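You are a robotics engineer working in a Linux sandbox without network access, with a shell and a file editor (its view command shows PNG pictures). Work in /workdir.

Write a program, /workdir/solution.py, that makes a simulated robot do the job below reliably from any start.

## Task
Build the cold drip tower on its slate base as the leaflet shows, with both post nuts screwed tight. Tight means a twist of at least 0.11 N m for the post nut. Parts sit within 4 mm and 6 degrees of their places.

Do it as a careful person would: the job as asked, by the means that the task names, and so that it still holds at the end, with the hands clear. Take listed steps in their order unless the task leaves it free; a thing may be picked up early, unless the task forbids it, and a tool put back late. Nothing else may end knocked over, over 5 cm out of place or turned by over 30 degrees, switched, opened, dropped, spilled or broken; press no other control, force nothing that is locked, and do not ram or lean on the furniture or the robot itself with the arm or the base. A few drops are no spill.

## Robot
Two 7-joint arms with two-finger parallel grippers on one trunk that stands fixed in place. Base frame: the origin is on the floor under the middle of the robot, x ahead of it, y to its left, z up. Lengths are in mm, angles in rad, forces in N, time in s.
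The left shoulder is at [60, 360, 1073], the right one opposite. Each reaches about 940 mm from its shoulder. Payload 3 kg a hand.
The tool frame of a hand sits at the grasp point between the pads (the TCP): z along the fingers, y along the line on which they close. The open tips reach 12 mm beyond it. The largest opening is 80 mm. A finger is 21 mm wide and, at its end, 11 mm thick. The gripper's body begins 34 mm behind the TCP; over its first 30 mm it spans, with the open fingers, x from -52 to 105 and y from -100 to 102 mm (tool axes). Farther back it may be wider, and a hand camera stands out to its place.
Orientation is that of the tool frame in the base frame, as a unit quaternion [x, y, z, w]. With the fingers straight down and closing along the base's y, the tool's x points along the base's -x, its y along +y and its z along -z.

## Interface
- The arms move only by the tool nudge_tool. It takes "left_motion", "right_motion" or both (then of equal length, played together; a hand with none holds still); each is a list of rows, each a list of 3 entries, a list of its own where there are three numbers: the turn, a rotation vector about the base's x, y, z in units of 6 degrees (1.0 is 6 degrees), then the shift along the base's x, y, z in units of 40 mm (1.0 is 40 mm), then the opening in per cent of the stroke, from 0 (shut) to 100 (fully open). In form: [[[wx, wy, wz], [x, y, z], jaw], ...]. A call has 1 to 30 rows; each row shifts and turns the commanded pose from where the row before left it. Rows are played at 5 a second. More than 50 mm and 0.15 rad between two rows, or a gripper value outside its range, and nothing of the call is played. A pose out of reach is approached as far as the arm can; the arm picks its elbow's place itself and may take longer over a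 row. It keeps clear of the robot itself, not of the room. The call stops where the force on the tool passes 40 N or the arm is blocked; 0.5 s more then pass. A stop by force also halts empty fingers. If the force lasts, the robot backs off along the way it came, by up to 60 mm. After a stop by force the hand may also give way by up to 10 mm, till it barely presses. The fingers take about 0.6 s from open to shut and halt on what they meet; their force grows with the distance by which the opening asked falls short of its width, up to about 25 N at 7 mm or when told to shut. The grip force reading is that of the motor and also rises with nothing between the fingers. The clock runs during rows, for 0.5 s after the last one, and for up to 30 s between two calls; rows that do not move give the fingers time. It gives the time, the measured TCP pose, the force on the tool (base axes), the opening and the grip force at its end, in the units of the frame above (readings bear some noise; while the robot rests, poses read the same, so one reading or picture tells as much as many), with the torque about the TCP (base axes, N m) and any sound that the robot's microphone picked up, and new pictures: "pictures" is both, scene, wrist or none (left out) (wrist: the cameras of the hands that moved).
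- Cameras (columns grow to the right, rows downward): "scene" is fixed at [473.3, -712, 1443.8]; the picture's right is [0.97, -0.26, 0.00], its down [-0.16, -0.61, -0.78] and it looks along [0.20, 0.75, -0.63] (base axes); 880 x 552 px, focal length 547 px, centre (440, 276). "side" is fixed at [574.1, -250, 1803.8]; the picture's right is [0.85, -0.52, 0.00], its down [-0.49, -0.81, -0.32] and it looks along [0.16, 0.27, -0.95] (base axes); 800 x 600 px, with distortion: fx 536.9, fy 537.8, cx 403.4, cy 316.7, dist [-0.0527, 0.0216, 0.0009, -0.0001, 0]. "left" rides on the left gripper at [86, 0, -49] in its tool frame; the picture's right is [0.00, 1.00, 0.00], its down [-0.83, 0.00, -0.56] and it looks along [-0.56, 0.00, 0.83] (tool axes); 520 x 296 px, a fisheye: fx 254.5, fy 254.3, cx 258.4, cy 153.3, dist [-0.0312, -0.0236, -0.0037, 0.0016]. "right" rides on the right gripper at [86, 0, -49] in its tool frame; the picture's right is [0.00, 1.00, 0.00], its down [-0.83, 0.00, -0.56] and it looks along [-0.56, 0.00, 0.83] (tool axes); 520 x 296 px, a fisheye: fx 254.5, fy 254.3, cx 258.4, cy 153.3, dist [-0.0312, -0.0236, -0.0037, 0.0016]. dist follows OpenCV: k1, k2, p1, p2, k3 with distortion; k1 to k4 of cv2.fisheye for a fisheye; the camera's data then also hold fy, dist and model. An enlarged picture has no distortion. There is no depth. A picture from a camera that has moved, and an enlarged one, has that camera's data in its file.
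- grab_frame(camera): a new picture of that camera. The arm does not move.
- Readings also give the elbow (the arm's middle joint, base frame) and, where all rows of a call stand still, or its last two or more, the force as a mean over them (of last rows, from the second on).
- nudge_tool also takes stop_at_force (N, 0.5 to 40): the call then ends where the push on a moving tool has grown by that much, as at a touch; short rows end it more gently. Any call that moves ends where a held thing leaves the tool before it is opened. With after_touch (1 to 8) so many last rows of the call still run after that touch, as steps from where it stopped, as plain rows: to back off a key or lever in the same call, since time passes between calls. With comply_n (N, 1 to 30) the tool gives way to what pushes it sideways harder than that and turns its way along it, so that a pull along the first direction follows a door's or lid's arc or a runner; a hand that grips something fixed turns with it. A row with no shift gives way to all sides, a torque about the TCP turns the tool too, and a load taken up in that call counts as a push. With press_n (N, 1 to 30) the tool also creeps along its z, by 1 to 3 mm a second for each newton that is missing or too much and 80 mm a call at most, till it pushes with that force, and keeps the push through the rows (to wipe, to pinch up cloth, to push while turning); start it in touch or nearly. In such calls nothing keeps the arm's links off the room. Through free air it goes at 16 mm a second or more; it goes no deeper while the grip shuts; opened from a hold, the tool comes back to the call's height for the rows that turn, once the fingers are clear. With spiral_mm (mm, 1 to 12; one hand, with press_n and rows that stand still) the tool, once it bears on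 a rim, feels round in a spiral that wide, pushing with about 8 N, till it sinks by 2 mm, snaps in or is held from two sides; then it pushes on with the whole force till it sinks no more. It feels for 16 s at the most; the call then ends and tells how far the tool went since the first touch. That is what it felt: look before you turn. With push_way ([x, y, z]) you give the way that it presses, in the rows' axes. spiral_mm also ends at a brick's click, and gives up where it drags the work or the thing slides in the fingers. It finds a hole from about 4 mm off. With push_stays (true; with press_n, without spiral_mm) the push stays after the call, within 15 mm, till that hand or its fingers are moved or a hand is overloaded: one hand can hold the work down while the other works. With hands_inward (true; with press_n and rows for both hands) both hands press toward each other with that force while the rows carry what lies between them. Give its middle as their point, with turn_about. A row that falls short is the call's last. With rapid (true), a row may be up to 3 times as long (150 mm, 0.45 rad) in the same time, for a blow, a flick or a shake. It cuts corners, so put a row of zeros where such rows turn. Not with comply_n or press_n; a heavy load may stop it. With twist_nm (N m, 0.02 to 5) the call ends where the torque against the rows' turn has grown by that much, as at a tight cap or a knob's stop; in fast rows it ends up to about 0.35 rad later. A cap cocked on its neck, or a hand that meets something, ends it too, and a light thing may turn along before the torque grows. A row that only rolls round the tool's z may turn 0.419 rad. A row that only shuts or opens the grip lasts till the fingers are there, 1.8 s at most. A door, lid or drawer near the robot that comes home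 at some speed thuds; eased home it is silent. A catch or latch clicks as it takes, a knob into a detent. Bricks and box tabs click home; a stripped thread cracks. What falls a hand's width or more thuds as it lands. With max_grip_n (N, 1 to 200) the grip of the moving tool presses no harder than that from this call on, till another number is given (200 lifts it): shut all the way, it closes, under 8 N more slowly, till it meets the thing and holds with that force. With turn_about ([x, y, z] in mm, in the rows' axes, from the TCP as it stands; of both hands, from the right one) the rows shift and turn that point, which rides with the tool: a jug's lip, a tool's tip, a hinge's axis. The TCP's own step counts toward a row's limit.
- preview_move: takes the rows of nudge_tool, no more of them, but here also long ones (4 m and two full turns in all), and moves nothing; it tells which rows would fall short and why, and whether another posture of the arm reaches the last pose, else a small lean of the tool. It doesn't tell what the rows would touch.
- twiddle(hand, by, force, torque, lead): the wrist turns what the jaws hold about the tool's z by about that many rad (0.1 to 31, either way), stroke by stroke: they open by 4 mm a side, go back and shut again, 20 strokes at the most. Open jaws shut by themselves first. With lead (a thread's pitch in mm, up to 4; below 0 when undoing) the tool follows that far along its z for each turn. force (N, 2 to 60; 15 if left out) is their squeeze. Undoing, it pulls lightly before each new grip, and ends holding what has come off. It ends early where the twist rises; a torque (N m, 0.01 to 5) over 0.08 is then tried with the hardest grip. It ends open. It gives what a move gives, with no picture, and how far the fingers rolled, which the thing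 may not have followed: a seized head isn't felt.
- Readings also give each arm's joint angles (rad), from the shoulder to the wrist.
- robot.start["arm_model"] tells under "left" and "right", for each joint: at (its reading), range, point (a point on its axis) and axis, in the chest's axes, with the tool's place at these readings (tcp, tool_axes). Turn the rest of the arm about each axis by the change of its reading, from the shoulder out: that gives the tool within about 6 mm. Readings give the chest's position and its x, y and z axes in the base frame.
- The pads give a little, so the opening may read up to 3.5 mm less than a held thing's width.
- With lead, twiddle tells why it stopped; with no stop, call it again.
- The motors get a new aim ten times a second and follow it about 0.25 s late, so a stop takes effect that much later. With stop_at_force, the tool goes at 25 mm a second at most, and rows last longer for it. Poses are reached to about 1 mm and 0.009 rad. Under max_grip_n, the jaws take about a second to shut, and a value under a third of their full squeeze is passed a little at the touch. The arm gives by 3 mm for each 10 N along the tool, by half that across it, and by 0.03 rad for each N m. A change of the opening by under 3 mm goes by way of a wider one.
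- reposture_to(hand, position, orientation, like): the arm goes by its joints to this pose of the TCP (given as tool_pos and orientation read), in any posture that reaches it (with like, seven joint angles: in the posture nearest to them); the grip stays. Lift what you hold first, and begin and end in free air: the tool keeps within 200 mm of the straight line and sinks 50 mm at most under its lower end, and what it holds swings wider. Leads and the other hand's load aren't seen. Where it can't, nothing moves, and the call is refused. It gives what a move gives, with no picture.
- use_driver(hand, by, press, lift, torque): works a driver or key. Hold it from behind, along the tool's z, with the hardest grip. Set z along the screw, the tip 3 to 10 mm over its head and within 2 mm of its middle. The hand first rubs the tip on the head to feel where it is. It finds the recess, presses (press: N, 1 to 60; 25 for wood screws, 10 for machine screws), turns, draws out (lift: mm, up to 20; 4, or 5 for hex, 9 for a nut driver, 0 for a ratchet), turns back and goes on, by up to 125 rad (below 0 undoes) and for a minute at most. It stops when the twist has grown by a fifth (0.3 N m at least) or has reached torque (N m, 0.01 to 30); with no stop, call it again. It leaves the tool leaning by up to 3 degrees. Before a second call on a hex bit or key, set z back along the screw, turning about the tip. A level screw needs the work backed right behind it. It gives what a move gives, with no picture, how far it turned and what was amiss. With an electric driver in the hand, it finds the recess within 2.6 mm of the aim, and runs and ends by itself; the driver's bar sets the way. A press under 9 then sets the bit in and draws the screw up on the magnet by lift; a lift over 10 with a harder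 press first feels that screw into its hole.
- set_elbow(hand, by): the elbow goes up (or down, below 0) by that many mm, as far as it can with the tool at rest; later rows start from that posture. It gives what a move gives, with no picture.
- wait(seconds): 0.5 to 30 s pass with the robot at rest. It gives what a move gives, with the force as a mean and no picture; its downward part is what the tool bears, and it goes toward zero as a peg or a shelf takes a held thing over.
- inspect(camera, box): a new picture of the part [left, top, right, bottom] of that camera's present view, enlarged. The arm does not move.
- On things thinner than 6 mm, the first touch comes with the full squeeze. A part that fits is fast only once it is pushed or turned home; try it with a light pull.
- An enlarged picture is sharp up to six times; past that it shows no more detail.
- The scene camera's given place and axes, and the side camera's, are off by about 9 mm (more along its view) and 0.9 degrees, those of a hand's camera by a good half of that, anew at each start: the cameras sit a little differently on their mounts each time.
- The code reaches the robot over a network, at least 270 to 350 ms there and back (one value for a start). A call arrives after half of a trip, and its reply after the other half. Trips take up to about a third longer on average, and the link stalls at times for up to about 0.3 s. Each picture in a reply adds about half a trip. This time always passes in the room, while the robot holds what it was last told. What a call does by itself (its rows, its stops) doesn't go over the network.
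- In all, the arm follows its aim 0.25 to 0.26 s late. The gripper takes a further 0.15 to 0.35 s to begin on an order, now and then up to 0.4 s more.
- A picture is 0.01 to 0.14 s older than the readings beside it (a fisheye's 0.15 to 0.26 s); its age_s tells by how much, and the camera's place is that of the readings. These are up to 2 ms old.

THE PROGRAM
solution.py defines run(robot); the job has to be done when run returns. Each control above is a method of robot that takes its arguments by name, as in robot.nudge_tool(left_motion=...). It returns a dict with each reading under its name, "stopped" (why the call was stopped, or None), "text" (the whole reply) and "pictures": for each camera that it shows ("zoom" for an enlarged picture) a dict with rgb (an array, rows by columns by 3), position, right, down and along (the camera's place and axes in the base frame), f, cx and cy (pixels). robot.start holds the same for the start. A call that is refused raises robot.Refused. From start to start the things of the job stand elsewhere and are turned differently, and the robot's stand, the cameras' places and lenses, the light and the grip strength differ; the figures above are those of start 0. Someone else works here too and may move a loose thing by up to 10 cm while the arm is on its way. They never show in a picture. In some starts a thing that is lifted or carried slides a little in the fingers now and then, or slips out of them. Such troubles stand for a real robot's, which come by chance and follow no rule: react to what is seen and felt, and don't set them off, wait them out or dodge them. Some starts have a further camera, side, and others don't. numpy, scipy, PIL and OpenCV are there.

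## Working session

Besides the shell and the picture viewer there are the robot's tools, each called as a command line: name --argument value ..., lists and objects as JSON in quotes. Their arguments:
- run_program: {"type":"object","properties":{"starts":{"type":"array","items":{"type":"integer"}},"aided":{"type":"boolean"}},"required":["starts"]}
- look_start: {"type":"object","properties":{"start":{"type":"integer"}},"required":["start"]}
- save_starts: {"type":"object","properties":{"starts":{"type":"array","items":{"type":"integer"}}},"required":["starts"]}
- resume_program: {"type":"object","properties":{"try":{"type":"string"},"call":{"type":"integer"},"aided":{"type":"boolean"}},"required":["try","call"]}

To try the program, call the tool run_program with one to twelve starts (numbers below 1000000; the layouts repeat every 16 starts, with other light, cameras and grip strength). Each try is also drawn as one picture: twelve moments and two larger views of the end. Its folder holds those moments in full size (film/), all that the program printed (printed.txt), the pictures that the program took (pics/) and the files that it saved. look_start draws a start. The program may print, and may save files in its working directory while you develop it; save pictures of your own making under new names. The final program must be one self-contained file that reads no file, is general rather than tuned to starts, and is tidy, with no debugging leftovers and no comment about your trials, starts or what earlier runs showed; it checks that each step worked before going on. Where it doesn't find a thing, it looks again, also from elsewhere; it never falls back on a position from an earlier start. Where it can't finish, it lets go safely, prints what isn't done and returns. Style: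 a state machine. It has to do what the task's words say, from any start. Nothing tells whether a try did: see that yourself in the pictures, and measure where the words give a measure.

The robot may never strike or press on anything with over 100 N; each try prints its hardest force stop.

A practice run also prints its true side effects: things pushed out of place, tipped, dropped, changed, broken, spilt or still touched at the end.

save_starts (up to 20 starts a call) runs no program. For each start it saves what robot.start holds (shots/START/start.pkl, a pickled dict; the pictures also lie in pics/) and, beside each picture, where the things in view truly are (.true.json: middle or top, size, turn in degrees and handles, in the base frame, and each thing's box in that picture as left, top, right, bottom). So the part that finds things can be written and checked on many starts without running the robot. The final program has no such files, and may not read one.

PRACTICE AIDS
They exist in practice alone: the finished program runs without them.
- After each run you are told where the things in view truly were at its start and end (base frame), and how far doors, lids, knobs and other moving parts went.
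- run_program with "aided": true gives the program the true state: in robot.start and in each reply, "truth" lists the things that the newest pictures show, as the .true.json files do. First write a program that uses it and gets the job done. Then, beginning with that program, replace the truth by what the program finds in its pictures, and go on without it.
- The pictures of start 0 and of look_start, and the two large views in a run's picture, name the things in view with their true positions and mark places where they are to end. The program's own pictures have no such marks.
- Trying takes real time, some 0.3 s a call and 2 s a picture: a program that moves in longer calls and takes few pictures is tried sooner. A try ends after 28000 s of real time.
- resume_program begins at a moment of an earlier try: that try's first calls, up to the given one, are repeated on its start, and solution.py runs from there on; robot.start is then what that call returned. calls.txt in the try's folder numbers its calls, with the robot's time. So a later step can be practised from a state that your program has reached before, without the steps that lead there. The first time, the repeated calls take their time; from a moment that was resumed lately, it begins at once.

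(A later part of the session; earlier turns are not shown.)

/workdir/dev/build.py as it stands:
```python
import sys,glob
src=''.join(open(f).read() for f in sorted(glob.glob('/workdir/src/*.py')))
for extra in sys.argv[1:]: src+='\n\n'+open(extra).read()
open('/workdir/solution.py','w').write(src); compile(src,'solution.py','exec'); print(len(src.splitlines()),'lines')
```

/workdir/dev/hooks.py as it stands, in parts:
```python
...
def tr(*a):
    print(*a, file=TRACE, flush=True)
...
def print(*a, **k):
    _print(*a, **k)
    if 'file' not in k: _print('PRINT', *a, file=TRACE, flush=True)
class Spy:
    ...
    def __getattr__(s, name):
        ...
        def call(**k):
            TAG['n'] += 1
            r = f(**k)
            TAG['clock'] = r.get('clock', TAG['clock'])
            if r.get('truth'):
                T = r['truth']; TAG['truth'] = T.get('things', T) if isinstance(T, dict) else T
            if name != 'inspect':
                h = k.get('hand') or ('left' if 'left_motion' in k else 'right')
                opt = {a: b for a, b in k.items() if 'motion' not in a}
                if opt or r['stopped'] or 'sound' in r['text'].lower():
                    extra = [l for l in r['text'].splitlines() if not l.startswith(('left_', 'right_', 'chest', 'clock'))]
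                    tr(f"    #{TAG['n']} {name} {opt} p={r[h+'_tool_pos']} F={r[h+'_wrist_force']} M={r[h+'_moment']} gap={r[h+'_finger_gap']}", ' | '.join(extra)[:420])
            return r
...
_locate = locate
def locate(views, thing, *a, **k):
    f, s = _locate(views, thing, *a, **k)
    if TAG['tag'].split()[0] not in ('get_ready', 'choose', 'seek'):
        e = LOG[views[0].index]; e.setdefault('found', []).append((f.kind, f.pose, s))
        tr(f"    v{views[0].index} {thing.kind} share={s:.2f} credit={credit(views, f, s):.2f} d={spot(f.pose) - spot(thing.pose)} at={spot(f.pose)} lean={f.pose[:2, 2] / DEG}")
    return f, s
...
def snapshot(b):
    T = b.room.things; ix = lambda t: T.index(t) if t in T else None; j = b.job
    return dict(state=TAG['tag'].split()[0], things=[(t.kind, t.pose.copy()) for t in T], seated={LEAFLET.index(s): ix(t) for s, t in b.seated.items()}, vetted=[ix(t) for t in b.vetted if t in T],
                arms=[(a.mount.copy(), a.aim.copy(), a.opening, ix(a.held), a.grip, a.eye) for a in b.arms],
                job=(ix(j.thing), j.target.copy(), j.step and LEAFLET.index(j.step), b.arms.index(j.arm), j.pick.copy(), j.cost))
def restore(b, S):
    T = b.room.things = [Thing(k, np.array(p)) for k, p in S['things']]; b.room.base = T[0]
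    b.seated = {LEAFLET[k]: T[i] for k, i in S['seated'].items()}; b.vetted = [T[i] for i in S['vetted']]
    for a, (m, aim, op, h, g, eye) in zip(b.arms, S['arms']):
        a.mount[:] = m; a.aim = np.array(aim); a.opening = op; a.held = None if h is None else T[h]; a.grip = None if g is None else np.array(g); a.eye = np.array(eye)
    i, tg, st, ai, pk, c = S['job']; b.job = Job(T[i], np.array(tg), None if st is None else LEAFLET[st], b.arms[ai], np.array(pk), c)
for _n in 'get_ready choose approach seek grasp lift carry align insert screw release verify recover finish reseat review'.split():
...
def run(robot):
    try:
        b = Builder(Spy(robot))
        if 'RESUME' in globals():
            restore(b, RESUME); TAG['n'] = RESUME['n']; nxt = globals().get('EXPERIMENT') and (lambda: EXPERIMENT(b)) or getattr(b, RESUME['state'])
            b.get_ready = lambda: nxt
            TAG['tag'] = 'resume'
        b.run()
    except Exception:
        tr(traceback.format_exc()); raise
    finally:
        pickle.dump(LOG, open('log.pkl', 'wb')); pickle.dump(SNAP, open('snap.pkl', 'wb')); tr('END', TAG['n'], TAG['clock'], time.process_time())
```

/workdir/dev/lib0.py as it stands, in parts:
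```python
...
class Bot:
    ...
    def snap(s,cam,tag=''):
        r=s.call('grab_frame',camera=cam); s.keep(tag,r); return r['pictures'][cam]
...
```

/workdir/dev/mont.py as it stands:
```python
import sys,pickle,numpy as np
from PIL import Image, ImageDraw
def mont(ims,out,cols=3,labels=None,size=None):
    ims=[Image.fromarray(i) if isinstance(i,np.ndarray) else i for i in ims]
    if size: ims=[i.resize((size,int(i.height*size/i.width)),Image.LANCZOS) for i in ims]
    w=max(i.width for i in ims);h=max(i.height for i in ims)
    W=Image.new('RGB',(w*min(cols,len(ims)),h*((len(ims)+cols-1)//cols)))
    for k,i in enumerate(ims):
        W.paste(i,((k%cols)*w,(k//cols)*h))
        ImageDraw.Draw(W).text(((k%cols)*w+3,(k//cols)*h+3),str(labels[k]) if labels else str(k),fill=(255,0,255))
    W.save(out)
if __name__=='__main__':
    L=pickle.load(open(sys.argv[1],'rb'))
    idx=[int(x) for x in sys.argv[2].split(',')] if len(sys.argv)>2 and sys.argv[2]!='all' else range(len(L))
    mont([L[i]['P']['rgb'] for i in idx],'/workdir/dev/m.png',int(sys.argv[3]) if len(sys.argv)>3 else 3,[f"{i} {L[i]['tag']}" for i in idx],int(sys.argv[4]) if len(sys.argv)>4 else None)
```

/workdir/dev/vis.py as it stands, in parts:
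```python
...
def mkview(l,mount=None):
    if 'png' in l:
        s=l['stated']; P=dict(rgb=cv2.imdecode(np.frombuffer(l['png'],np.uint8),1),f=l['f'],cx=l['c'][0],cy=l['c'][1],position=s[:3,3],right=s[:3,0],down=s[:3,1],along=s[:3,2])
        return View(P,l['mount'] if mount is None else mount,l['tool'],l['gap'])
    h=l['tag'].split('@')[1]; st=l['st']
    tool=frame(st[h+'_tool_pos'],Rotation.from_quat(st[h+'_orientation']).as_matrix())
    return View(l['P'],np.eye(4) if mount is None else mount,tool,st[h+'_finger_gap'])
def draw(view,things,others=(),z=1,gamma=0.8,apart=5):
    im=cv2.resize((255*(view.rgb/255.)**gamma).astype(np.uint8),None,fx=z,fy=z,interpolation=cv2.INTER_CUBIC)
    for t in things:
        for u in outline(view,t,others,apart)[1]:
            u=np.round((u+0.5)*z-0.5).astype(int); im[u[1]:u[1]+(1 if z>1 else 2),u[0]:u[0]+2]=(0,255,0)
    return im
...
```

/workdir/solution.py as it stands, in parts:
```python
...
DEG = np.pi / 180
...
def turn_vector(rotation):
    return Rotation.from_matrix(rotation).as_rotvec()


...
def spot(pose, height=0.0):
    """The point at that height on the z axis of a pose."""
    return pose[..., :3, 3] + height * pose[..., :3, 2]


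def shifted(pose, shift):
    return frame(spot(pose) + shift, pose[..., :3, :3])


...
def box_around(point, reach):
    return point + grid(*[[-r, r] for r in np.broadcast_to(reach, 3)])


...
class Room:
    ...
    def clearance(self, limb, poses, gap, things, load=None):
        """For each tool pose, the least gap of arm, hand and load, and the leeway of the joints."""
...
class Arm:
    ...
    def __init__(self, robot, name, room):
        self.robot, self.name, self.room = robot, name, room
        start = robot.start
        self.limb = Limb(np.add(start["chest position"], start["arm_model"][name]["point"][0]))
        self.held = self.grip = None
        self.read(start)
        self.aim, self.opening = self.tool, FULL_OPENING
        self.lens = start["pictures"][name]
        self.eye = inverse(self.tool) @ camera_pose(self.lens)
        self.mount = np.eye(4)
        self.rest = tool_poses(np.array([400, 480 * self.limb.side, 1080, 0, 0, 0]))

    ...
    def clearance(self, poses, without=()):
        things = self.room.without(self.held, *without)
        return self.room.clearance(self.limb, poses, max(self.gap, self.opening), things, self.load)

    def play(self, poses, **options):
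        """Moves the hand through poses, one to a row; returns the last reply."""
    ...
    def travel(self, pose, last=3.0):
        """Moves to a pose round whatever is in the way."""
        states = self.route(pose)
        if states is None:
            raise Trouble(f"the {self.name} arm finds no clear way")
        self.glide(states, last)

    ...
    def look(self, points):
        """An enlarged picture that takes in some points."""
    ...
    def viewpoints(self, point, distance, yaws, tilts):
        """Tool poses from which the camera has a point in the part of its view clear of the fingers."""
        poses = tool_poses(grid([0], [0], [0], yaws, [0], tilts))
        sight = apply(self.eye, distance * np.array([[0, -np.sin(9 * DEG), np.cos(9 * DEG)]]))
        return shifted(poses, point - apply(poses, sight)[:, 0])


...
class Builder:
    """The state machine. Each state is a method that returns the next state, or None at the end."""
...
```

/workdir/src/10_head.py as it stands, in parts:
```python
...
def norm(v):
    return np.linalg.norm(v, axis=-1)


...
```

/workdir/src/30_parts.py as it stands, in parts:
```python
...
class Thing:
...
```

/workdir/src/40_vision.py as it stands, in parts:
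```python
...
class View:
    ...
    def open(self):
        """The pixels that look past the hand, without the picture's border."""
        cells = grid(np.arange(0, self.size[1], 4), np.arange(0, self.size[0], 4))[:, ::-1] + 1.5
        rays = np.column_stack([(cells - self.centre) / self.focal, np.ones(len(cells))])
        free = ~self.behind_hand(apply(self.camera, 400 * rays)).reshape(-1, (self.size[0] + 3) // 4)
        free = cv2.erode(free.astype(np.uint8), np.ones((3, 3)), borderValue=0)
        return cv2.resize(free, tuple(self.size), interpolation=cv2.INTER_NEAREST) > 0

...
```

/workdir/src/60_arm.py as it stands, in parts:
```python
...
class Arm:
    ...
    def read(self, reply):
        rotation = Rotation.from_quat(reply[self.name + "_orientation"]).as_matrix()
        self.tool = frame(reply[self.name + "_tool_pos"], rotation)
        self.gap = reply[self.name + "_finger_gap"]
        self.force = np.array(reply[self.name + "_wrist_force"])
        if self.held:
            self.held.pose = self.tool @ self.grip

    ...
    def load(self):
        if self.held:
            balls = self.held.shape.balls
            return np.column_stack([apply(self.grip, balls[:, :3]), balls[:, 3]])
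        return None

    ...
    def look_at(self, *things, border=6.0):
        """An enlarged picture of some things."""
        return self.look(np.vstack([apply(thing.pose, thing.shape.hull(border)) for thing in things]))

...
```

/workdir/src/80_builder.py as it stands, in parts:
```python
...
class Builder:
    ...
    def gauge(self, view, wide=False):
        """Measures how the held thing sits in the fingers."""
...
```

run_program --starts '[3,5]' --aided true

```text
start 3: the program ran to its end; ended at 377 s after 131 calls; force stops 0; side effects: tower low is still touched; picture: runs/011_start3/film.png
truly, at the start (base frame, mm): dark post middle [825.0, 335.0, 831.0], turned -90.0 degrees; pale post middle [745.0, 335.0, 819.0], turned -90.0 degrees; tower shelf middle [825.0, 135.0, 763.0], turned -90.0 degrees; dark post middle [825.0, -315.0, 831.0], turned -90.0 degrees; pale post middle [745.0, -315.0, 819.0], turned -90.0 degrees; tower shelf middle [825.0, -115.0, 763.0], turned -90.0 degrees; amber carafe middle [635.0, 187.0, 787.0], turned 169.0 degrees; carafe funnel middle [574.0, 362.0, 756.0], turned -73.0 degrees; brew glass middle [710.0, 175.0, 783.0], turned -90.0 degrees; coffee basket middle [674.0, 275.0, 772.0], turned -180.0 degrees; copper spreader middle [746.0, -234.0, 759.0], turned 81.0 degrees; blue water tank middle [897.0, -307.0, 793.0], turned 94.0 degrees; tank lid middle [564.0, -45.0, 757.0], turned 91.0 degrees; drip needle middle [605.0, -231.0, 799.0], turned -90.0 degrees; post nut middle [668.0, 375.0, 758.0], turned 110.0 degrees; post nut middle [537.0, -163.0, 758.0], turned 178.0 degrees
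truly, at the end (base frame, mm): dark post middle [664.0, 86.0, 861.0], turned -98.0 degrees; pale post middle [745.0, 335.0, 819.0], turned -90.0 degrees; tower shelf middle [825.0, 135.0, 763.0], turned -90.0 degrees; dark post middle [825.0, -315.0, 831.0], turned -90.0 degrees; pale post middle [745.0, -315.0, 819.0], turned -90.0 degrees; tower shelf middle [825.0, -115.0, 763.0], turned -90.0 degrees; amber carafe middle [664.0, 9.0, 817.0], turned 105.0 degrees; carafe funnel middle [574.0, 362.0, 756.0], turned -73.0 degrees; brew glass middle [710.0, 175.0, 783.0], turned -90.0 degrees; coffee basket middle [674.0, 275.0, 772.0], turned -180.0 degrees; copper spreader middle [746.0, -234.0, 759.0], turned 81.0 degrees; blue water tank middle [897.0, -307.0, 793.0], turned 94.0 degrees; tank lid middle [564.0, -45.0, 757.0], turned 91.0 degrees; drip needle middle [605.0, -231.0, 799.0], turned -90.0 degrees; post nut middle [668.0, 375.0, 758.0], turned 110.0 degrees; post nut middle [537.0, -163.0, 758.0], turned 178.0 degrees
insert: the dark post stays 19.3 mm over its seat
not done: dark post
not done: dark post
not done: funnel
not done: shelf
not done: glass
not done: pale post
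not done: pale post
not done: basket
not done: spreader
not done: shelf
not done: nut
not done: nut
not done: tank
not done: lid
not done: needle

start 5: the program ran to its end; ended at 592 s after 185 calls; force stops 0; side effects: tower carafe is still touched; picture: runs/011_start5/film.png
truly, at the start (base frame, mm): dark post middle [825.0, 285.0, 831.0], turned -90.0 degrees; pale post middle [745.0, 285.0, 819.0], turned -90.0 degrees; tower shelf middle [825.0, 85.0, 763.0], turned -90.0 degrees; dark post middle [825.0, -365.0, 831.0], turned -90.0 degrees; pale post middle [745.0, -365.0, 819.0], turned -90.0 degrees; tower shelf middle [825.0, -165.0, 763.0], turned -90.0 degrees; amber carafe middle [630.0, 178.0, 787.0], turned -60.0 degrees; carafe funnel middle [749.0, 197.0, 756.0], turned 81.0 degrees; brew glass middle [909.0, 272.0, 783.0], turned -131.0 degrees; coffee basket middle [539.0, -53.0, 772.0], turned -22.0 degrees; copper spreader middle [669.0, -385.0, 759.0], turned -123.0 degrees; blue water tank middle [742.0, -249.0, 793.0], turned -120.0 degrees; tank lid middle [591.0, -212.0, 757.0], turned 115.0 degrees; drip needle middle [605.0, -281.0, 799.0], turned -90.0 degrees; post nut middle [608.0, 268.0, 758.0], turned -55.0 degrees; post nut middle [831.0, -418.0, 758.0], turned 147.0 degrees
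truly, at the end (base frame, mm): dark post middle [825.0, 285.0, 831.0], turned -90.0 degrees; pale post middle [745.0, 285.0, 819.0], turned -90.0 degrees; tower shelf middle [825.0, 85.0, 763.0], turned -90.0 degrees; dark post middle [825.0, -365.0, 831.0], turned -90.0 degrees; pale post middle [745.0, -365.0, 819.0], turned -90.0 degrees; tower shelf middle [825.0, -165.0, 763.0], turned -90.0 degrees; amber carafe middle [657.0, -20.0, 933.0], turned -59.0 degrees; carafe funnel middle [749.0, 197.0, 756.0], turned 81.0 degrees; brew glass middle [909.0, 272.0, 783.0], turned -131.0 degrees; coffee basket middle [539.0, -53.0, 772.0], turned -22.0 degrees; copper spreader middle [669.0, -385.0, 759.0], turned -123.0 degrees; blue water tank middle [742.0, -249.0, 793.0], turned -120.0 degrees; tank lid middle [591.0, -212.0, 757.0], turned 116.0 degrees; drip needle middle [605.0, -281.0, 799.0], turned -90.0 degrees; post nut middle [608.0, 268.0, 758.0], turned -55.0 degrees; post nut middle [831.0, -418.0, 758.0], turned 147.0 degrees
carry: the left arm was held up: it fell short
not done: carafe
not done: dark post
not done: dark post
not done: funnel
not done: shelf
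not done: glass
not done: pale post
not done: pale post
not done: basket
not done: spreader
not done: shelf
not done: nut
not done: nut
not done: tank
not done: lid
not done: needle
```

```bash
cd /workdir; cut -c1-400 runs/011_start3/trace.txt; echo; cut -c1-300 runs/011_start5/trace.txt; tail -5 runs/011_start5/calls.txt | cut -c1-600
```

```text
get_ready #0 t=0 cpu=1
    search shelf up=True n=24805 v17..28 7s [([825, 134, 763], 0.95), ([825, -116, 763], 0.94), ([825, -128, 763], 0.47), ([819, 144, 762], 0.38)]
    search pale post up=True n=24805 v17..28 3s [([744, -315, 819], 0.83), ([745, 334, 819], 0.77), ([759, -314, 819], 0.34), ([757, 335, 819], 0.23)]
    search dark post up=True n=24805 v17..28 3s [([825, -316, 831], 0.81), ([825, 335, 831], 0.79), ([836, 338, 831], 0.32), ([839, -321, 831], 0.28)]
    search tank up=True n=24805 v17..28 4s [([897, -308, 793], 0.42), ([909, -306, 793], 0.2), ([884, -309, 793], 0.16)]
    confirm tank [ 897.3 -307.7  793.4] v30 -> (array([ 897. , -307.3,  793.3]), 1)
    search spreader up=True n=24805 v17..28 3s [([746, -235, 759], 0.77), ([561, -48, 759], 0.29), ([631, 187, 759], 0.26)]
    search carafe up=True n=24805 v17..28 4s [([635, 186, 787], 0.55), ([564, -46, 787], 0.22), ([710, -156, 787], 0.19)]
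    confirm carafe [635.  186.3 787.4] v32 -> (array([634.7, 186.5, 787.1]), 0)
    search lid up=True n=24805 v17..28 3s [([564, -46, 757], 0.86), ([706, -158, 758], 0.23)]
    search needle in its stand up=True n=24805 v17..28 4s [([604, -231, 799], 0.76), ([807, -323, 799], 0.24), ([807, -308, 799], 0.21), ([769, -321, 799], 0.19)]
    search needle up=True n=24805 v17..28 4s [([604, -231, 799], 0.76), ([807, -323, 799], 0.24), ([807, -308, 799], 0.21), ([769, -321, 799], 0.19)]
    search basket up=True n=24805 v17..28 4s [([674, 274, 772], 0.57), ([568, 355, 772], 0.33), ([558, 363, 772], 0.27)]
    confirm basket [673.7 274.2 772.2] v34 -> (array([673.4, 274.4, 772.7]), 0)
    search funnel up=True n=24805 v17..28 4s [([574, 362, 757], 0.76), ([563, 364, 757], 0.29), ([713, 175, 756], 0.29)]
    search nut up=True n=24805 v17..28 3s [([668, 374, 759], 0.85), ([537, -164, 759], 0.83), ([536, -175, 758], 0.28), ([705, -158, 758], 0.26)]
    search ring up=True n=24805 v17..28 4s [([710, -156, 759], 0.87), ([710, 174, 758], 0.37), ([705, -163, 758], 0.32), ([704, -150, 759], 0.32)]
    confirm ring [709.8 174.4 758.1] v36 -> None
    search glass up=True n=24805 v17..28 4s [([710, 174, 783], 0.64), ([710, -155, 783], 0.4), ([699, -165, 783], 0.28)]
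    confirm glass [709.9 174.2 783.2] v38 -> (array([709.7, 174.4, 783.5]), 0)
choose #89 t=276.0 cpu=70
approach carafe #89 t=276.0 cpu=76 left cost=4 step=0 from=[634.7 186.5 787.2] tilt=-0
    v39 carafe share=0.71 credit=0.55 d=[ 0.1 -0.  -0.2] at=[634.8 186.5 748. ] lean=[-0.2 -0.1]
grasp carafe #92 t=286.9 cpu=76
    #93 nudge_tool {'stop_at_force': 6} p=[633.8, 186.6, 818.5] F=[0.7, -0.2, -0.3] M=[0.0, 0.0, 0.01] gap=79.8 left joints allow a turn about the tool's z of: [4.887, -2.094]
    v40 carafe share=0.68 credit=0.55 d=[-0.  -0.1  0.1] at=[634.8 186.4 748.2] lean=[-0.1 -0.1]
    #95 nudge_tool {'stop_at_force': 6} p=[634.9, 186.5, 815.7] F=[-0.2, -0.5, 1.1] M=[0.01, 0.03, 0.01] gap=79.8 left joints allow a turn about the tool's z of: [4.887, -2.094]
lift carafe #96 t=294.3 cpu=76
    #97 nudge_tool {'stop_at_force': 15} p=[632.7, 186.8, 850.4] F=[0.0, -0.4, -0.8] M=[0.02, 0.03, 0.01] gap=56.5 left joints allow a turn about the tool's z of: [4.887, -2.094]
    v41 carafe share=0.66 credit=0.50 d=[ 0.7 -0.1  0.3] at=[633.5 186.5 783.5] lean=[-0.8 -0.4]
carry carafe #98 t=296.5 cpu=77
align carafe #99 t=303.6 cpu=77
    v42 carafe share=0.72 credit=0.57 d=[-0.2  0.1  0.4] at=[661.8   9.3 810.1] lean=[-0.   0.1]
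    v42 base share=0.91 credit=0.86 d=[-0.3  0.1 -0.1] at=[664.3   9.6 748.1] lean=[ 0. -0.]
    #101 nudge_tool {'stop_at_force': 6} p=[664.9, 9.9, 864.0] F=[-0.6, 0.3, -1.2] M=[-0.02, 0.01, 0.01] gap=56.5 left joints allow a turn about the tool's z of: [3.84, -2.793]
    v43 carafe share=0.72 credit=0.55 d=[-0.  0.  0.] at=[664.2   9.3 797.2] lean=[0.  0.1]
    v43 base share=0.87 credit=0.83 d=[ 0.1  0.1 -0. ] at=[664.4   9.7 748.1] lean=[ 0. -0.]
    #103 nudge_tool {'stop_at_force': 6} p=[666.5, 10.9, 855.7] F=[-0.2, -0.3, -1.7] M=[0.04, 0.0, 0.01] gap=56.5 left joints allow a turn about the tool's z of: [3.84, -2.793]
    v44 carafe share=0.73 credit=0.55 d=[-0.1  0.  -0.2] at=[665.8  10.5 789. ] lean=[0.1 0.1]
    v44 base share=0.87 credit=0.82 d=[ 0.1 -0.   0.1] at=[664.5   9.7 748.2] lean=[ 0. -0.]
    #105 nudge_tool {'stop_at_force': 6} p=[664.9, 9.4, 856.7] F=[-0.5, 0.2, -1.0] M=[-0.03, 0.0, 0.02] gap=56.5 left joints allow a turn about the tool's z of: [3.84, -2.793]
    v45 carafe share=0.69 credit=0.54 d=[ 0.   0.1 -0.4] at=[664.2   9.5 789.5] lean=[ 0.3 -0.2]
    v45 base share=0.87 credit=0.82 d=[-0.2  0.1 -0. ] at=[664.3   9.8 748.1] lean=[ 0.1 -0. ]
insert carafe #106 t=311.4 cpu=79 short=11.32 tool=[-45.8  -0.    0.7]
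    #107 nudge_tool {'stop_at_force': 5} p=[664.9, 8.5, 845.9] F=[1.6, 0.1, 1.1] M=[0.0, -0.07, 0.0] gap=56.5 left joints allow a turn about the tool's z of: [3.84, -2.793] | stopped in row 11 (left hand): the force on the tool changed by as much as was asked; the commanded pose now lies on the row's line, as far along as the tool got
release carafe #107 t=315.3 cpu=79 short=0.43 tool=[-45.8   0.1   0.7]
verify carafe #109 t=319.1 cpu=79
    v46 carafe share=0.79 credit=0.54 d=[ 0.2 -1.5 -0.3] at=[664.5   8.3 777.9] lean=[-0.3  0.2]
choose carafe #110 t=319.1 cpu=79
approach dark post #110 t=319.1 cpu=82 left cost=4 step=1 from=[825.2 334.6 831.2] tilt=0
    v47 dark post share=0.83 credit=0.72 d=[ 0.4 -0.8 -0.1] at=[825.6 333.8 748.1] lean=[-0.1 -0. ]
grasp dark post #113 t=330.5 cpu=82
    #114 nudge_tool {'stop_at_force': 6} p=[825.3, 334.3, 891.4] F=[-0.5, 0.7, 0.4] M=[-0.04, -0.01, 0.02] gap=41.5 left joints allow a turn about the tool's z of: [3.142, -2.967]
    v48 dark post share=0.82 credit=0.77 d=[-0.4  0.5 -0.5] at=[825.2 334.3 747.6] lean=[-0.3  0.2]
    #116 nudge_tool {'stop_at_force': 6} p=[823.5, 335.0, 883.8] F=[0.0, -0.1, 0.5] M=[0.03, 0.0, -0.01] gap=41.5 left joints allow a turn about the tool's z of: [3.142, -2.967]
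lift dark post #117 t=337.8 cpu=83
    #118 nudge_tool {'stop_at_force': 15} p=[823.6, 336.3, 928.7] F=[0.0, 0.7, -1.3] M=[-0.01, -0.01, -0.02] gap=21.0 left joints allow a turn about the tool's z of: [3.142, -2.967]
    v49 dark post share=0.97 credit=0.91 d=[ 0.1  0.1 -1. ] at=[825.9 335.3 791.3] lean=[-0.5 -0.2]
carry dark post #119 t=340.4 cpu=83
align dark post #120 t=346.6 cpu=83
    v50 dark post share=0.84 credit=0.78 d=[-0.5 -0.2  0.1] at=[664.   83.2 804.2] lean=[0.2 0.2]
    v50 base share=0.86 credit=0.82 d=[ 0.2 -0.3 -0. ] at=[664.5   9.5 748.1] lean=[0.1 0. ]
    #122 nudge_tool {'stop_at_force': 6} p=[664.2, 85.0, 930.1] F=[0.5, -0.2, 0.5] M=[-0.03, 0.0, 0.0] gap=21.0 left joints allow a turn about the tool's z of: [3.491, -2.793]
    v51 dark post share=0.82 credit=0.75 d=[-0.1 -0.1 -0. ] at=[663.8  83.5 793.1] lean=[ 0.3 -0.3]
    v51 base share=0.84 credit=0.80 d=[ 0.  -0.3 -0. ] at=[664.5   9.3 748.1] lean=[0. 0.]
    #124 nudge_tool {'stop_at_force': 6} p=[664.2, 86.3, 918.7] F=[0.3, 0.0, -0.8] M=[0.01, 0.02, 0.02] gap=21.0 left joints allow a turn about the tool's z of: [3.491, -2.793]
    v52 dark post share=0.83 credit=0.75 d=[-0.  -0.2 -0. ] at=[665.3  83.6 782. ] lean=[-0.2  0.2]
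    v52 base share=0.80 credit=0.77 d=[ 0.3  0.2 -0. ] at=[664.8   9.5 748.1] lean=[0. 0.]
    #126 nudge_tool {'stop_at_force': 6} p=[664.1, 85.4, 919.4] F=[0.4, 0.8, -0.7] M=[0.01, 0.01, 0.0] gap=21.0 left joints allow a turn about the tool's z of: [3.491, -2.793]
    v53 dark post share=0.85 credit=0.78 d=[-0.1  0.1  0. ] at=[663.7  82.5 782.5] lean=[0.3 0.2]
    v53 base share=0.81 credit=0.78 d=[-0.3 -0.2 -0. ] at=[664.5   9.2 748. ] lean=[0. 0.]
    #128 nudge_tool {'stop_at_force': 6} p=[664.0, 85.3, 919.3] F=[0.7, 0.1, -0.7] M=[0.0, 0.01, 0.0] gap=21.0 left joints allow a turn about the tool's z of: [3.491, -2.793]
    v54 dark post share=0.81 credit=0.74 d=[-0.1  0.  -0. ] at=[664.8  83.7 782.3] lean=[-0.1 -0.3]
    v54 base share=0.81 credit=0.77 d=[ 0.1  0.  -0. ] at=[664.6   9.3 748. ] lean=[0.  0.1]
insert dark post #129 t=356.4 cpu=85 short=27.37 tool=[-61.6  -0.   -0.2]
    #130 nudge_tool {'stop_at_force': 5} p=[664.1, 86.5, 913.4] F=[-0.6, -0.2, -0.4] M=[0.01, 0.01, -0.01] gap=20.9 left joints allow a turn about the tool's z of: [3.491, -2.793] | stopped in row 8 (left hand): the force on the tool changed by as much as was asked; the commanded pose now lies on the row's line, as far along as the tool got
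    #131 nudge_tool {'press_n': 10, 'spiral_mm': 4, 'push_way': [0, 0, -1]} p=[663.6, 85.2, 911.3] F=[0.7, 0.2, 6.5] M=[-0.05, -0.1, 0.02] gap=20.6 left joints allow a turn about the tool's z of: [3.491, -3.142] | the left tool went since the first touch: [0.0, -0.9, -2.1]
PRINT insert: the dark post stays 19.3 mm over its seat
recover dark post #131 t=377.1 cpu=85
PRINT not done: dark post
PRINT not done: dark post
PRINT not done: funnel
PRINT not done: shelf
PRINT not done: glass
PRINT not done: pale post
PRINT not done: pale post
PRINT not done: basket
PRINT not done: spreader
PRINT not done: shelf
PRINT not done: nut
PRINT not done: nut
PRINT not done: tank
PRINT not done: lid
PRINT not done: needle
END 131 377.1 85.214310552

get_ready #0 t=0 cpu=1
    search shelf up=True n=24805 v17..28 7s [([824, 86, 764], 0.94), ([825, -164, 763], 0.86), ([825, 68, 763], 0.43), ([816, 95, 763], 0.32)]
    search pale post up=True n=24805 v17..28 3s [([745, 286, 819], 0.87), ([745, -365, 819], 0.84), ([759, -365, 819], 0.34), ([758, 287, 819], 0.28)]
    search dark post up=True n=24805 v17..28 3s [([825, 286, 831], 0.84), ([825, -365, 831], 0.74), ([837, 290, 832], 0.38), ([808, -357, 832], 0.29)]
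    search tank up=True n=24805 v17..28 4s [([742, -248, 794], 0.65), ([735, -252, 793], 0.21), ([752, -254, 793], 0.17)]
    confirm tank [ 741.8 -248.4  794. ] v30 -> (array([ 741.9, -248.5,  793.5]), 0)
    search spreader up=True n=24805 v17..28 3s [([669, -384, 759], 0.78), ([625, 180, 759], 0.28), ([661, -392, 760], 0.26)]
    search carafe up=True n=24805 v17..28 4s [([630, 179, 788], 0.55), ([712, 129, 788], 0.19), ([711, -205, 788], 0.17)]
    confirm carafe [629.7 178.5 788.4] v32 -> (array([630. , 178.7, 787.5]), 0)
    search lid up=True n=24805 v17..28 5s [([591, -211, 757], 0.83), ([706, -206, 758], 0.24), ([706, 126, 758], 0.23)]
    search needle in its stand up=True n=24805 v17..28 5s [([605, -280, 799], 0.79), ([807, 280, 800], 0.28), ([807, -359, 800], 0.25), ([709, -225, 799], 0.19)]
    search needle up=True n=24805 v17..28 5s [([605, -280, 799], 0.79), ([807, 280, 800], 0.28), ([807, -359, 800], 0.25), ([709, -225, 799], 0.19)]
    search basket up=True n=24805 v17..28 5s [([539, -52, 773], 0.75), ([732, 205, 772], 0.29), ([740, 196, 773], 0.28)]
    search funnel up=True n=24805 v17..28 4s [([749, 198, 757], 0.76), ([752, 205, 757], 0.37), ([739, 203, 757], 0.31)]
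    search nut up=True n=24805 v17..28 4s [([608, 269, 759], 0.77), ([831, -417, 759], 0.7), ([706, 122, 758], 0.25), ([706, -208, 759], 0.22)]
    search ring up=True n=24805 v17..28 4s [([709, 126, 759], 0.88), ([710, -204, 759], 0.86), ([704, -208, 759], 0.35), ([705, 133, 759], 0.33)]
    search glass up=True n=24805 v17..28 4s [([710, 125, 784], 0.43), ([710, -204, 784], 0.42), ([701, 134, 784], 0.28)]
    confirm glass [709.7 125.1 784.2] v34 -> None
    confirm glass [ 710.1 -204.2  783.7] v36 -> None
    confirm glass [700.7 133.7 783.6] v38 -> None
    search glass up=False n=24805 v17..28 408s [([976, -251, 777], 0.58), ([977, -245, 775], 0.53), ([704, 124, 781], 0.38), ([704, 129, 779], 0.36)]
    confirm glass [ 975.9 -251.4  777.1] v40 -> None
    confirm glass [ 976.8 -244.9  774.8] v42 -> None
    confirm glass [703.8 124.2 781.2] v44 -> None
    confirm glass [704.2 128.9 779.1] v46 -> None
    confirm glass [703.7 127.2 780.3] v48 -> None
    confirm glass [ 708.3 -205.2  778.1] v50 -> None
    confirm glass [703.8 124.5 781.4] v52 -> None
    confirm glass [ 703.9 -200.   781.8] v54 -> None
    confirm glass [ 703.9 -203.4  779.6] v56 -> None
choose #133 t=440.1 cpu=489
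    search glass up=True n=24805 v57..68 7s [([909, 273, 784], 0.58), ([710, 125, 784], 0.43), ([710, -205, 784], 0.41)]
    confirm glass [909.  272.7 784. ] v70 -> (array([909. , 272.8, 783.9]), 0)
approach carafe #164 t=530.6 cpu=506 left cost=3 step=0 from=[630.  178.7 787.5] tilt=0
    v71 carafe share=0.17 credit=0.04 d=[ 8.1 -8.2  0. ] at=[638.1 170.5 748.6] lean=[ 0. -0.]
seek carafe #167 t=547.6 cpu=506
    search carafe up=True n=4344 v72..73 1s [([574, 129, 788], 0.51), ([571, 120, 787], 0.16), ([584, 133, 787], 0.12)]
    confirm carafe [573.8 128.8 787.5] v75 -> (array([573.8, 128.5, 787.5]), 0)
choose carafe #175 t=567.6 cpu=508
approach carafe #175 t=567.6 cpu=510 left cost=3 step=0 from=[573.8 128.5 787.5] tilt=0
    v76 carafe share=0.86 credit=0.64 d=[ 0.4 -0.1  0.1] at=[574.1 128.3 748.6] lean=[-0.1  0.1]
grasp carafe #178 t=576.3 cpu=510
    #179 nudge_tool {'stop_at_force': 6} p=[574.2, 129.9, 818.8] F=[-0.9, -0.1, 0.2] M=[0.04, -0.04, -0.02] gap=79.8 left joints allow a turn about the tool's z of: [4.014, -1.92]
    v77 carafe share=0.75 credit=0.53 d=[ 0.2 -0.6  0.3] at=[574.4 127.7 748.9] lean=[-0.2  0.2]
    #181 nudge_tool {'stop_at_force': 6} p=[575.4, 128.1, 814.9] F=[0.2, 0.0, 0.1] M=[-0.04, -0.02, -0.02] gap=79.8 left joints allow a turn about the tool's z of: [4.014, -1.92]
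lift carafe #182 t=584.0 cpu=511
    #183 nudge_tool {'stop_at_force': 15} p=[575.5, 128.0, 849.7] F=[-0.3, -0.2, 0.1] M=[-0.05, 0.02, 0.01] gap=57.7 left joints allow a turn about the tool's z of: [4.014, -2.094]
    v78 carafe share=0.68 credit=0.45 d=[1.9 0.2 0.1] at=[575.9 127.6 783.4] lean=[-0.1  0.4]
carry carafe #184 t=586.3 cpu=511
PRINT carry: the left arm was held up: it fell short
recover carafe #185 t=591.9 cpu=511
PRINT not done: carafe
PRINT not done: dark post
PRINT not done: dark post
PRINT not done: funnel
PRINT not done: shelf
PRINT not done: glass
PRINT not done: pale post
PRINT not done: pale post
PRINT not done: basket
PRINT not done: spreader
PRINT not done: shelf
PRINT not done: nut
PRINT not done: nut
PRINT not done: tank
PRINT not done: lid
PRINT not done: needle
END 185 591.9 511.138340867
181 582.0 s nudge_tool
182 584.0 s nudge_tool
183 586.3 s nudge_tool
184 586.8 s inspect
185 591.9 s nudge_tool
```

```bash
cd /workdir && cat > dev/show.py <<'EOF'
exec(open('/workdir/dev/vis.py').read())
# usage: show.py run idx,idx [cols] [raw]
L=pickle.load(open(glob.glob(f'/workdir/runs/{sys.argv[1]}*')[0]+'/log.pkl','rb'))
idx=[int(x) for x in sys.argv[2].split(',')]; ims=[]; lab=[]
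for i in idx:
    l=L[i]; v=mkview(l); T=[Thing(k,p) for k,p in l['things']]
    F=[Thing(k,p) for k,p,s in l.get('found',[])]
    O=[t for t in T if not any(t.kind==f.kind and norm(t.middle-f.middle)<15 for f in F)]+F
    mode=sys.argv[4] if len(sys.argv)>4 else ''
    if mode!='raw': ims.append(draw(v,O if mode=='all' else F,O,apart=7)); lab.append(f"{i} {l['tag']}")
    if mode in('raw','both'): ims.append(draw(v,[])); lab.append(f"{i} {l['tag']}")
mont(ims,'/workdir/dev/m.png',int(sys.argv[3]) if len(sys.argv)>3 else 3,lab)
EOF
python3 dev/show.py 011_start3 45,48,54 3; ls runs/011_start3/film runs/011_start5/film
```

```text
runs/011_start3/film:
00_0s.png
01_18s.png
02_36s.png
03_60s.png
04_84s.png
05_115s.png
06_132s.png
07_160s.png
08_238s.png
09_293s.png
10_328s.png
11_377s.png

runs/011_start5/film:
00_0s.png
01_19s.png
02_47s.png
03_69s.png
04_92s.png
05_138s.png
06_165s.png
07_258s.png
08_332s.png
09_399s.png
10_499s.png
11_592s.png
```

View /workdir/dev/m.png

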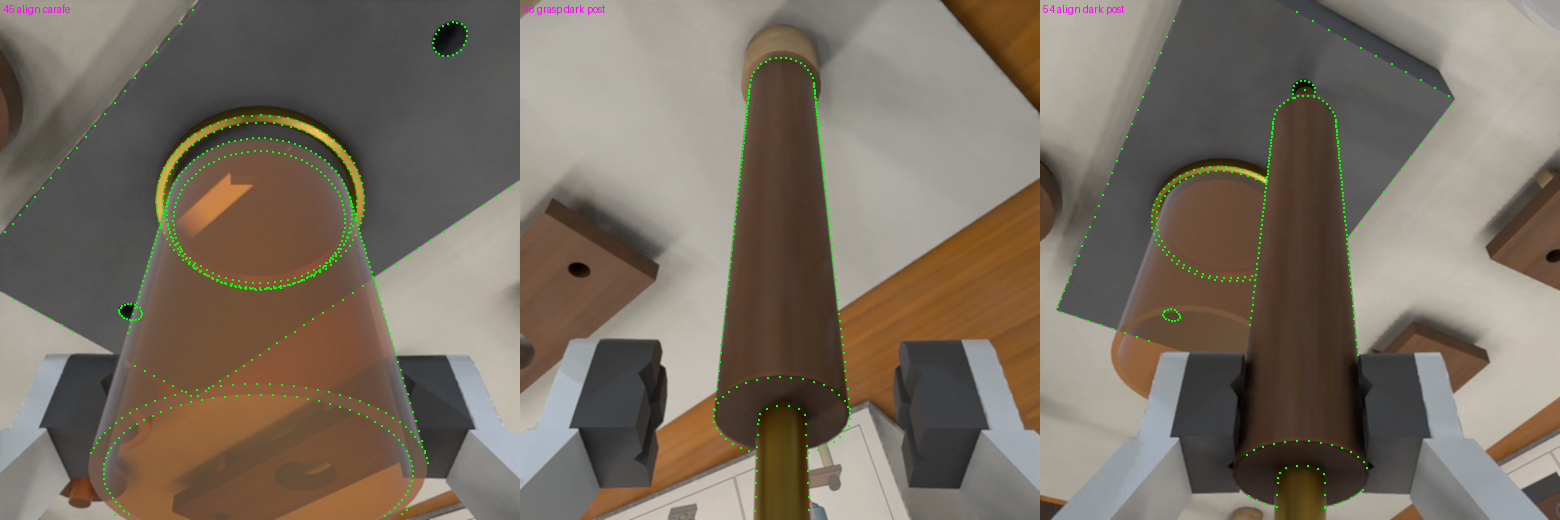

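```bash
cd /workdir && cat > dev/resume.py <<'EOF'
# usage: resume.py run_prefix call [experiment.py]  -> builds solution.py that resumes from that snapshot
import sys,pickle,glob,subprocess,numpy as np
d=glob.glob(f'/workdir/runs/{sys.argv[1]}*')[0]; S=pickle.load(open(d+'/snap.pkl','rb'))
if len(sys.argv)<3: print([(n,s['state'],s['things'][s['job'][0]][0]) for n,s in S.items()]); sys.exit()
n=int(sys.argv[2]); s=S[n]; s['n']=n
if 'start' not in s:
    st=pickle.load(open(f"/workdir/shots/{d.split('start')[1]}/start.pkl",'rb'))
    s['start']=dict(arm_model=st['arm_model'],pictures={h:{k:v for k,v in st['pictures'][h].items() if k!='rgb'} for h in('left','right')})
def lit(x):
    if isinstance(x,np.ndarray): return x.tolist()
    if isinstance(x,np.generic): return x.item()
    if isinstance(x,dict): return {lit(k):lit(v) for k,v in x.items()}
    if isinstance(x,(list,tuple)): return [lit(v) for v in x]
    return x
open('/workdir/dev/_resume.py','w').write('RESUME = '+repr(lit(s))+'\n')
subprocess.run(['python3','/workdir/dev/build.py','/workdir/dev/hooks.py','/workdir/dev/_resume.py']+sys.argv[3:]); print(d.split('/')[-1],n,s['state'])
EOF
python3 - <<'EOF'
def sub(f,a,b):
    s=open(f).read(); assert a in s,(f,a); open(f,'w').write(s.replace(a,b,1))
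sub('dev/hooks.py','''        b = Builder(Spy(robot))
''','''        spy = Spy(robot)
        if 'RESUME' in globals():
            spy.start = dict(robot.wait(seconds=0.5)); spy.start.update(RESUME['start']); RESUME['n'] += 1
            for p in spy.start['pictures'].values(): p['rgb'] = np.zeros((296, 520, 3))
        b = Builder(spy)
''')
sub('dev/hooks.py','''    return dict(state=''','''    st = b.robot.start
    return dict(start=dict(arm_model=st['arm_model'], pictures={h: {k: v for k, v in st['pictures'][h].items() if k != 'rgb'} for h in ('left', 'right')}), state=''')
sub('dev/hooks.py',"if not l.startswith(('left_', 'right_', 'chest', 'clock'))","if not l.startswith(('left_', 'right_', 'chest', 'clock', 'left joints', 'right joints'))")
sub('dev/hooks.py',"a.grip = None if g is None else np.array(g); a.eye = np.array(eye)","a.grip = None if g is None else np.array(g); a.eye = np.array(eye)\n        if a.held: a.held.pose = a.tool @ a.grip")
EOF
cat > dev/x1.py <<'EOF'
def EXPERIMENT(b):
    np.set_printoptions(precision=2)
    a=b.job.arm; o=[x for x in b.arms if x is not a][0]; TAG['tag']='exp'
    def err(l):
        tr(l,'pos err',spot(a.tool)-spot(a.aim),'rot err',turn_vector(a.tool[:3,:3]@a.aim[:3,:3].T)/DEG,'foot',spot(a.held.pose))
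    def mv(d,n=1,l='',**k):
        a.play(shifted(a.aim,np.outer(np.arange(1,n+1)/n,d)),**k); err(f'{l}{d}/{n}')
    err('start')
    for _ in range(3): mv([0,0,0])
    mv([0,0,30],10)
    for _ in range(6): mv([0,0,-2],2)
    for _ in range(3): mv([0,0,-2],2,'guard',stop_at_force=6)
    for d in([.5,0,0],[.5,0,0],[-.5,0,0],[-.5,0,0],[0,.5,0],[0,.5,0],[0,-.5,0],[0,-.5,0]): mv(d,2)
    for _ in range(2): mv([0,0,0],3)
    for _ in range(3):
        mv([0,0,12],6); mv([0,0,-12],12)
    mv([0,0,-10],10)
    tip=spot(a.held.pose)
    for yaw,tilt in((-20,40),(35,45)):
        p=o.viewpoints(tip,300,[yaw*DEG],[tilt*DEG])[0]; tr(spot(p),o.clearance(p[None]))
    p=o.viewpoints(tip,300,[35*DEG],[45*DEG])[0]; o.travel(p)
    def both():
        v=o.look(box_around(tip+[0,0,10],28))
        locate([v],a.held,[3,3,0,0,0,0],[2,2,1,.002,.002,.002],b.room.things)
        v=o.look(box_around(tip+[0,-30,10],80))
        locate([v],b.room.base,[3,3,0,0,0,0],[2,2,.3,.002,.002,.002],b.room.things)
    both()
    for _ in range(6):
        mv([0,0,-2],4); tr('   F',a.force)
        if a.force[2]>8: break
    both()
EOF
python3 dev/resume.py 011_start3 129 dev/x1.py
```

```text
1708 lines
011_start3 129 insert
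```

resume_program --try "011_start3" --call 129 --aided true

```text
start 3: the program ran to its end; ended at 402 s after 31 calls; force stops 0; side effects: tower low is still touched; picture: runs/012_start3/film.png
truly, at the start (base frame, mm): dark post middle [825.0, 335.0, 831.0], turned -90.0 degrees; pale post middle [745.0, 335.0, 819.0], turned -90.0 degrees; tower shelf middle [825.0, 135.0, 763.0], turned -90.0 degrees; dark post middle [825.0, -315.0, 831.0], turned -90.0 degrees; pale post middle [745.0, -315.0, 819.0], turned -90.0 degrees; tower shelf middle [825.0, -115.0, 763.0], turned -90.0 degrees; amber carafe middle [635.0, 187.0, 787.0], turned 169.0 degrees; carafe funnel middle [574.0, 362.0, 756.0], turned -73.0 degrees; brew glass middle [710.0, 175.0, 783.0], turned -90.0 degrees; coffee basket middle [674.0, 275.0, 772.0], turned -180.0 degrees; copper spreader middle [746.0, -234.0, 759.0], turned 81.0 degrees; blue water tank middle [897.0, -307.0, 793.0], turned 94.0 degrees; tank lid middle [564.0, -45.0, 757.0], turned 91.0 degrees; drip needle middle [605.0, -231.0, 799.0], turned -90.0 degrees; post nut middle [668.0, 375.0, 758.0], turned 110.0 degrees; post nut middle [537.0, -163.0, 758.0], turned 178.0 degrees
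truly, at the end (base frame, mm): dark post middle [664.0, 85.0, 871.0], turned -106.0 degrees; pale post middle [745.0, 335.0, 819.0], turned -90.0 degrees; tower shelf middle [825.0, 135.0, 763.0], turned -90.0 degrees; dark post middle [825.0, -315.0, 831.0], turned -90.0 degrees; pale post middle [745.0, -315.0, 819.0], turned -90.0 degrees; tower shelf middle [825.0, -115.0, 763.0], turned -90.0 degrees; amber carafe middle [664.0, 9.0, 817.0], turned 105.0 degrees; carafe funnel middle [574.0, 362.0, 756.0], turned -73.0 degrees; brew glass middle [710.0, 175.0, 783.0], turned -90.0 degrees; coffee basket middle [674.0, 275.0, 772.0], turned -180.0 degrees; copper spreader middle [746.0, -234.0, 759.0], turned 81.0 degrees; blue water tank middle [897.0, -307.0, 793.0], turned 94.0 degrees; tank lid middle [564.0, -45.0, 757.0], turned 91.0 degrees; drip needle middle [605.0, -231.0, 799.0], turned -90.0 degrees; post nut middle [668.0, 375.0, 758.0], turned 110.0 degrees; post nut middle [537.0, -163.0, 758.0], turned 178.0 degrees
<lambda>: the right arm finds no clear way
not done: dark post
not done: dark post
not done: funnel
not done: shelf
not done: glass
not done: pale post
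not done: pale post
not done: basket
not done: spreader
not done: shelf
not done: nut
not done: nut
not done: tank
not done: lid
not done: needle
```

```bash
cd /workdir; cut -c1-200 runs/012_start3/trace.txt | grep -v "not done" | grep -v "#"
```

```text
start pos err [-0.4  -0.29 -1.07] rot err [0.36 0.12 0.26] foot [663.94  84.84 782.53]
[0, 0, 0]/1 pos err [-0.4  -0.29 -1.07] rot err [0.36 0.12 0.26] foot [663.94  84.84 782.53]
[0, 0, 0]/1 pos err [-0.4  -0.29 -1.07] rot err [0.36 0.12 0.26] foot [663.94  84.84 782.53]
[0, 0, 0]/1 pos err [-0.4  -0.29 -1.07] rot err [0.36 0.12 0.26] foot [663.94  84.84 782.53]
[0, 0, 30]/10 pos err [-0.5   0.41 -0.57] rot err [0.36 0.12 0.26] foot [663.84  85.54 813.03]
[0, 0, -2]/2 pos err [-0.5   0.11  0.03] rot err [0.36 0.12 0.26] foot [663.84  85.24 811.63]
[0, 0, -2]/2 pos err [0.5  0.41 0.53] rot err [0.36 0.12 0.26] foot [664.84  85.54 810.13]
[0, 0, -2]/2 pos err [-0.2   0.21 -0.37] rot err [0.36 0.12 0.26] foot [664.14  85.34 807.23]
[0, 0, -2]/2 pos err [-0.    0.31 -0.47] rot err [0.36 0.12 0.26] foot [664.34  85.44 805.13]
[0, 0, -2]/2 pos err [ 0.1   0.01 -0.57] rot err [0.36 0.12 0.26] foot [664.44  85.14 803.03]
[0, 0, -2]/2 pos err [ 0.1   0.41 -0.87] rot err [0.36 0.12 0.26] foot [664.44  85.54 800.73]
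guard[0, 0, -2]/2 pos err [-0.5  -0.39 -0.37] rot err [ 0.4  -0.04  0.27] foot [664.21  84.83 799.23]
guard[0, 0, -2]/2 pos err [-0.3   0.11 -1.27] rot err [0.36 0.12 0.26] foot [664.04  85.24 796.33]
guard[0, 0, -2]/2 pos err [-0.1  -0.19 -0.27] rot err [0.36 0.12 0.26] foot [664.24  84.94 795.33]
[0.5, 0, 0]/2 pos err [-0.8  -1.09 -0.37] rot err [0.36 0.12 0.26] foot [664.04  84.04 795.23]
[0.5, 0, 0]/2 pos err [-1.4   0.01 -0.67] rot err [0.36 0.12 0.26] foot [663.94  85.14 794.93]
[-0.5, 0, 0]/2 pos err [-0.7   0.01  0.43] rot err [0.36 0.12 0.26] foot [664.14  85.14 796.03]
[-0.5, 0, 0]/2 pos err [-1.2   1.01 -0.47] rot err [0.36 0.12 0.26] foot [663.14  86.14 795.13]
[0, 0.5, 0]/2 pos err [-1.2   0.51 -0.37] rot err [0.36 0.12 0.26] foot [663.14  86.14 795.23]
[0, 0.5, 0]/2 pos err [-0.2   0.81 -0.57] rot err [0.36 0.12 0.26] foot [664.14  86.94 795.03]
[0, -0.5, 0]/2 pos err [-0.    0.21 -0.57] rot err [0.36 0.12 0.26] foot [664.34  85.84 795.03]
[0, -0.5, 0]/2 pos err [-0.    0.71 -0.57] rot err [0.36 0.12 0.26] foot [664.34  85.84 795.03]
[0, 0, 0]/3 pos err [-0.    0.71 -0.57] rot err [0.36 0.12 0.26] foot [664.34  85.84 795.03]
[0, 0, 0]/3 pos err [-0.    0.71 -0.57] rot err [0.36 0.12 0.26] foot [664.34  85.84 795.03]
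[0, 0, 12]/6 pos err [ 0.2   0.01 -1.17] rot err [0.36 0.12 0.26] foot [664.54  85.14 806.43]
[0, 0, -12]/12 pos err [-0.5   1.31 -1.27] rot err [0.36 0.12 0.26] foot [663.84  86.44 794.33]
[0, 0, 12]/6 pos err [-0.4   0.21  0.23] rot err [0.36 0.12 0.26] foot [663.94  85.34 807.83]
[0, 0, -12]/12 pos err [-0.1  -0.09 -0.77] rot err [0.36 0.12 0.26] foot [664.24  85.04 794.83]
[0, 0, 12]/6 pos err [-0.3  -0.29 -1.37] rot err [0.36 0.12 0.26] foot [664.04  84.84 806.23]
[0, 0, -12]/12 pos err [-0.5   0.91 -0.37] rot err [0.36 0.12 0.26] foot [663.84  86.04 795.23]
[0, 0, -10]/10 pos err [-0.5  -0.59  0.13] rot err [0.36 0.12 0.26] foot [663.84  84.54 785.73]
[768.09  46.97 982.73] (array([-40.]), array([-120.04]))
[768.13 157.99 972.32] (array([-40.]), array([-250.11]))
PRINT <lambda>: the right arm finds no clear way
END 160 401.7 1.040457762
```

```bash
cd /workdir && cat > dev/x1.py <<'EOF'
def EXPERIMENT(b):
    np.set_printoptions(precision=2)
    a=b.job.arm; o=[x for x in b.arms if x is not a][0]; TAG['tag']='exp'
    def err(l,pic=True):
        rd=a.tool; s=''
        if pic:
            v=a.look(box_around(spot(b.room.base.pose,30)+[0,40,0],[60,70,0]))
            f,sh=_locate([v],b.room.base,[2,2,0,0,0,0],[2,2,.05,0,0,0],b.room.things)
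            s=f"cam-read {spot(a.tool)-spot(rd)} base {spot(f.pose)[:2]} true-aim {(spot(a.tool)-spot(f.pose)+[665,10,748]-spot(a.aim))[:2]}"
        tr(l,'read-aim',spot(rd)-spot(a.aim),s)
    def mv(d,n=1,l='',pic=True,**k):
        a.play(shifted(a.aim,np.outer(np.arange(1,n+1)/n,d)),**k); err(f'{l}{d}/{n}',pic)
    err('start')
    for _ in range(5):
        mv([0,0,6],3); mv([0,0,-6],6)
    for d in([1,0,0],[-1,0,0],[0,1,0],[0,-1,0]): mv(d,2)
    tip=spot(a.held.pose)
    p=o.viewpoints(tip,300,[35*DEG],[-30*DEG])[0]; o.travel(p)
    def both():
        v=o.look(box_around(tip+[0,0,10],28))
        locate([v],a.held,[3,3,0,0,0,0],[2,2,1,.002,.002,.002],b.room.things)
        v=o.look(box_around(tip+[0,-30,10],80))
        locate([v],b.room.base,[3,3,0,0,0,0],[2,2,.3,.002,.002,.002],b.room.things)
        v=a.look_at(a.held); b.gauge(v)
    both()
    for _ in range(8):
        mv([0,0,-1.5],3,pic=False); tr('   F',a.force)
        if a.force[2]>6: break
    both()
EOF
python3 dev/resume.py 011_start3 129 dev/x1.py
```

```text
1706 lines
011_start3 129 insert
```

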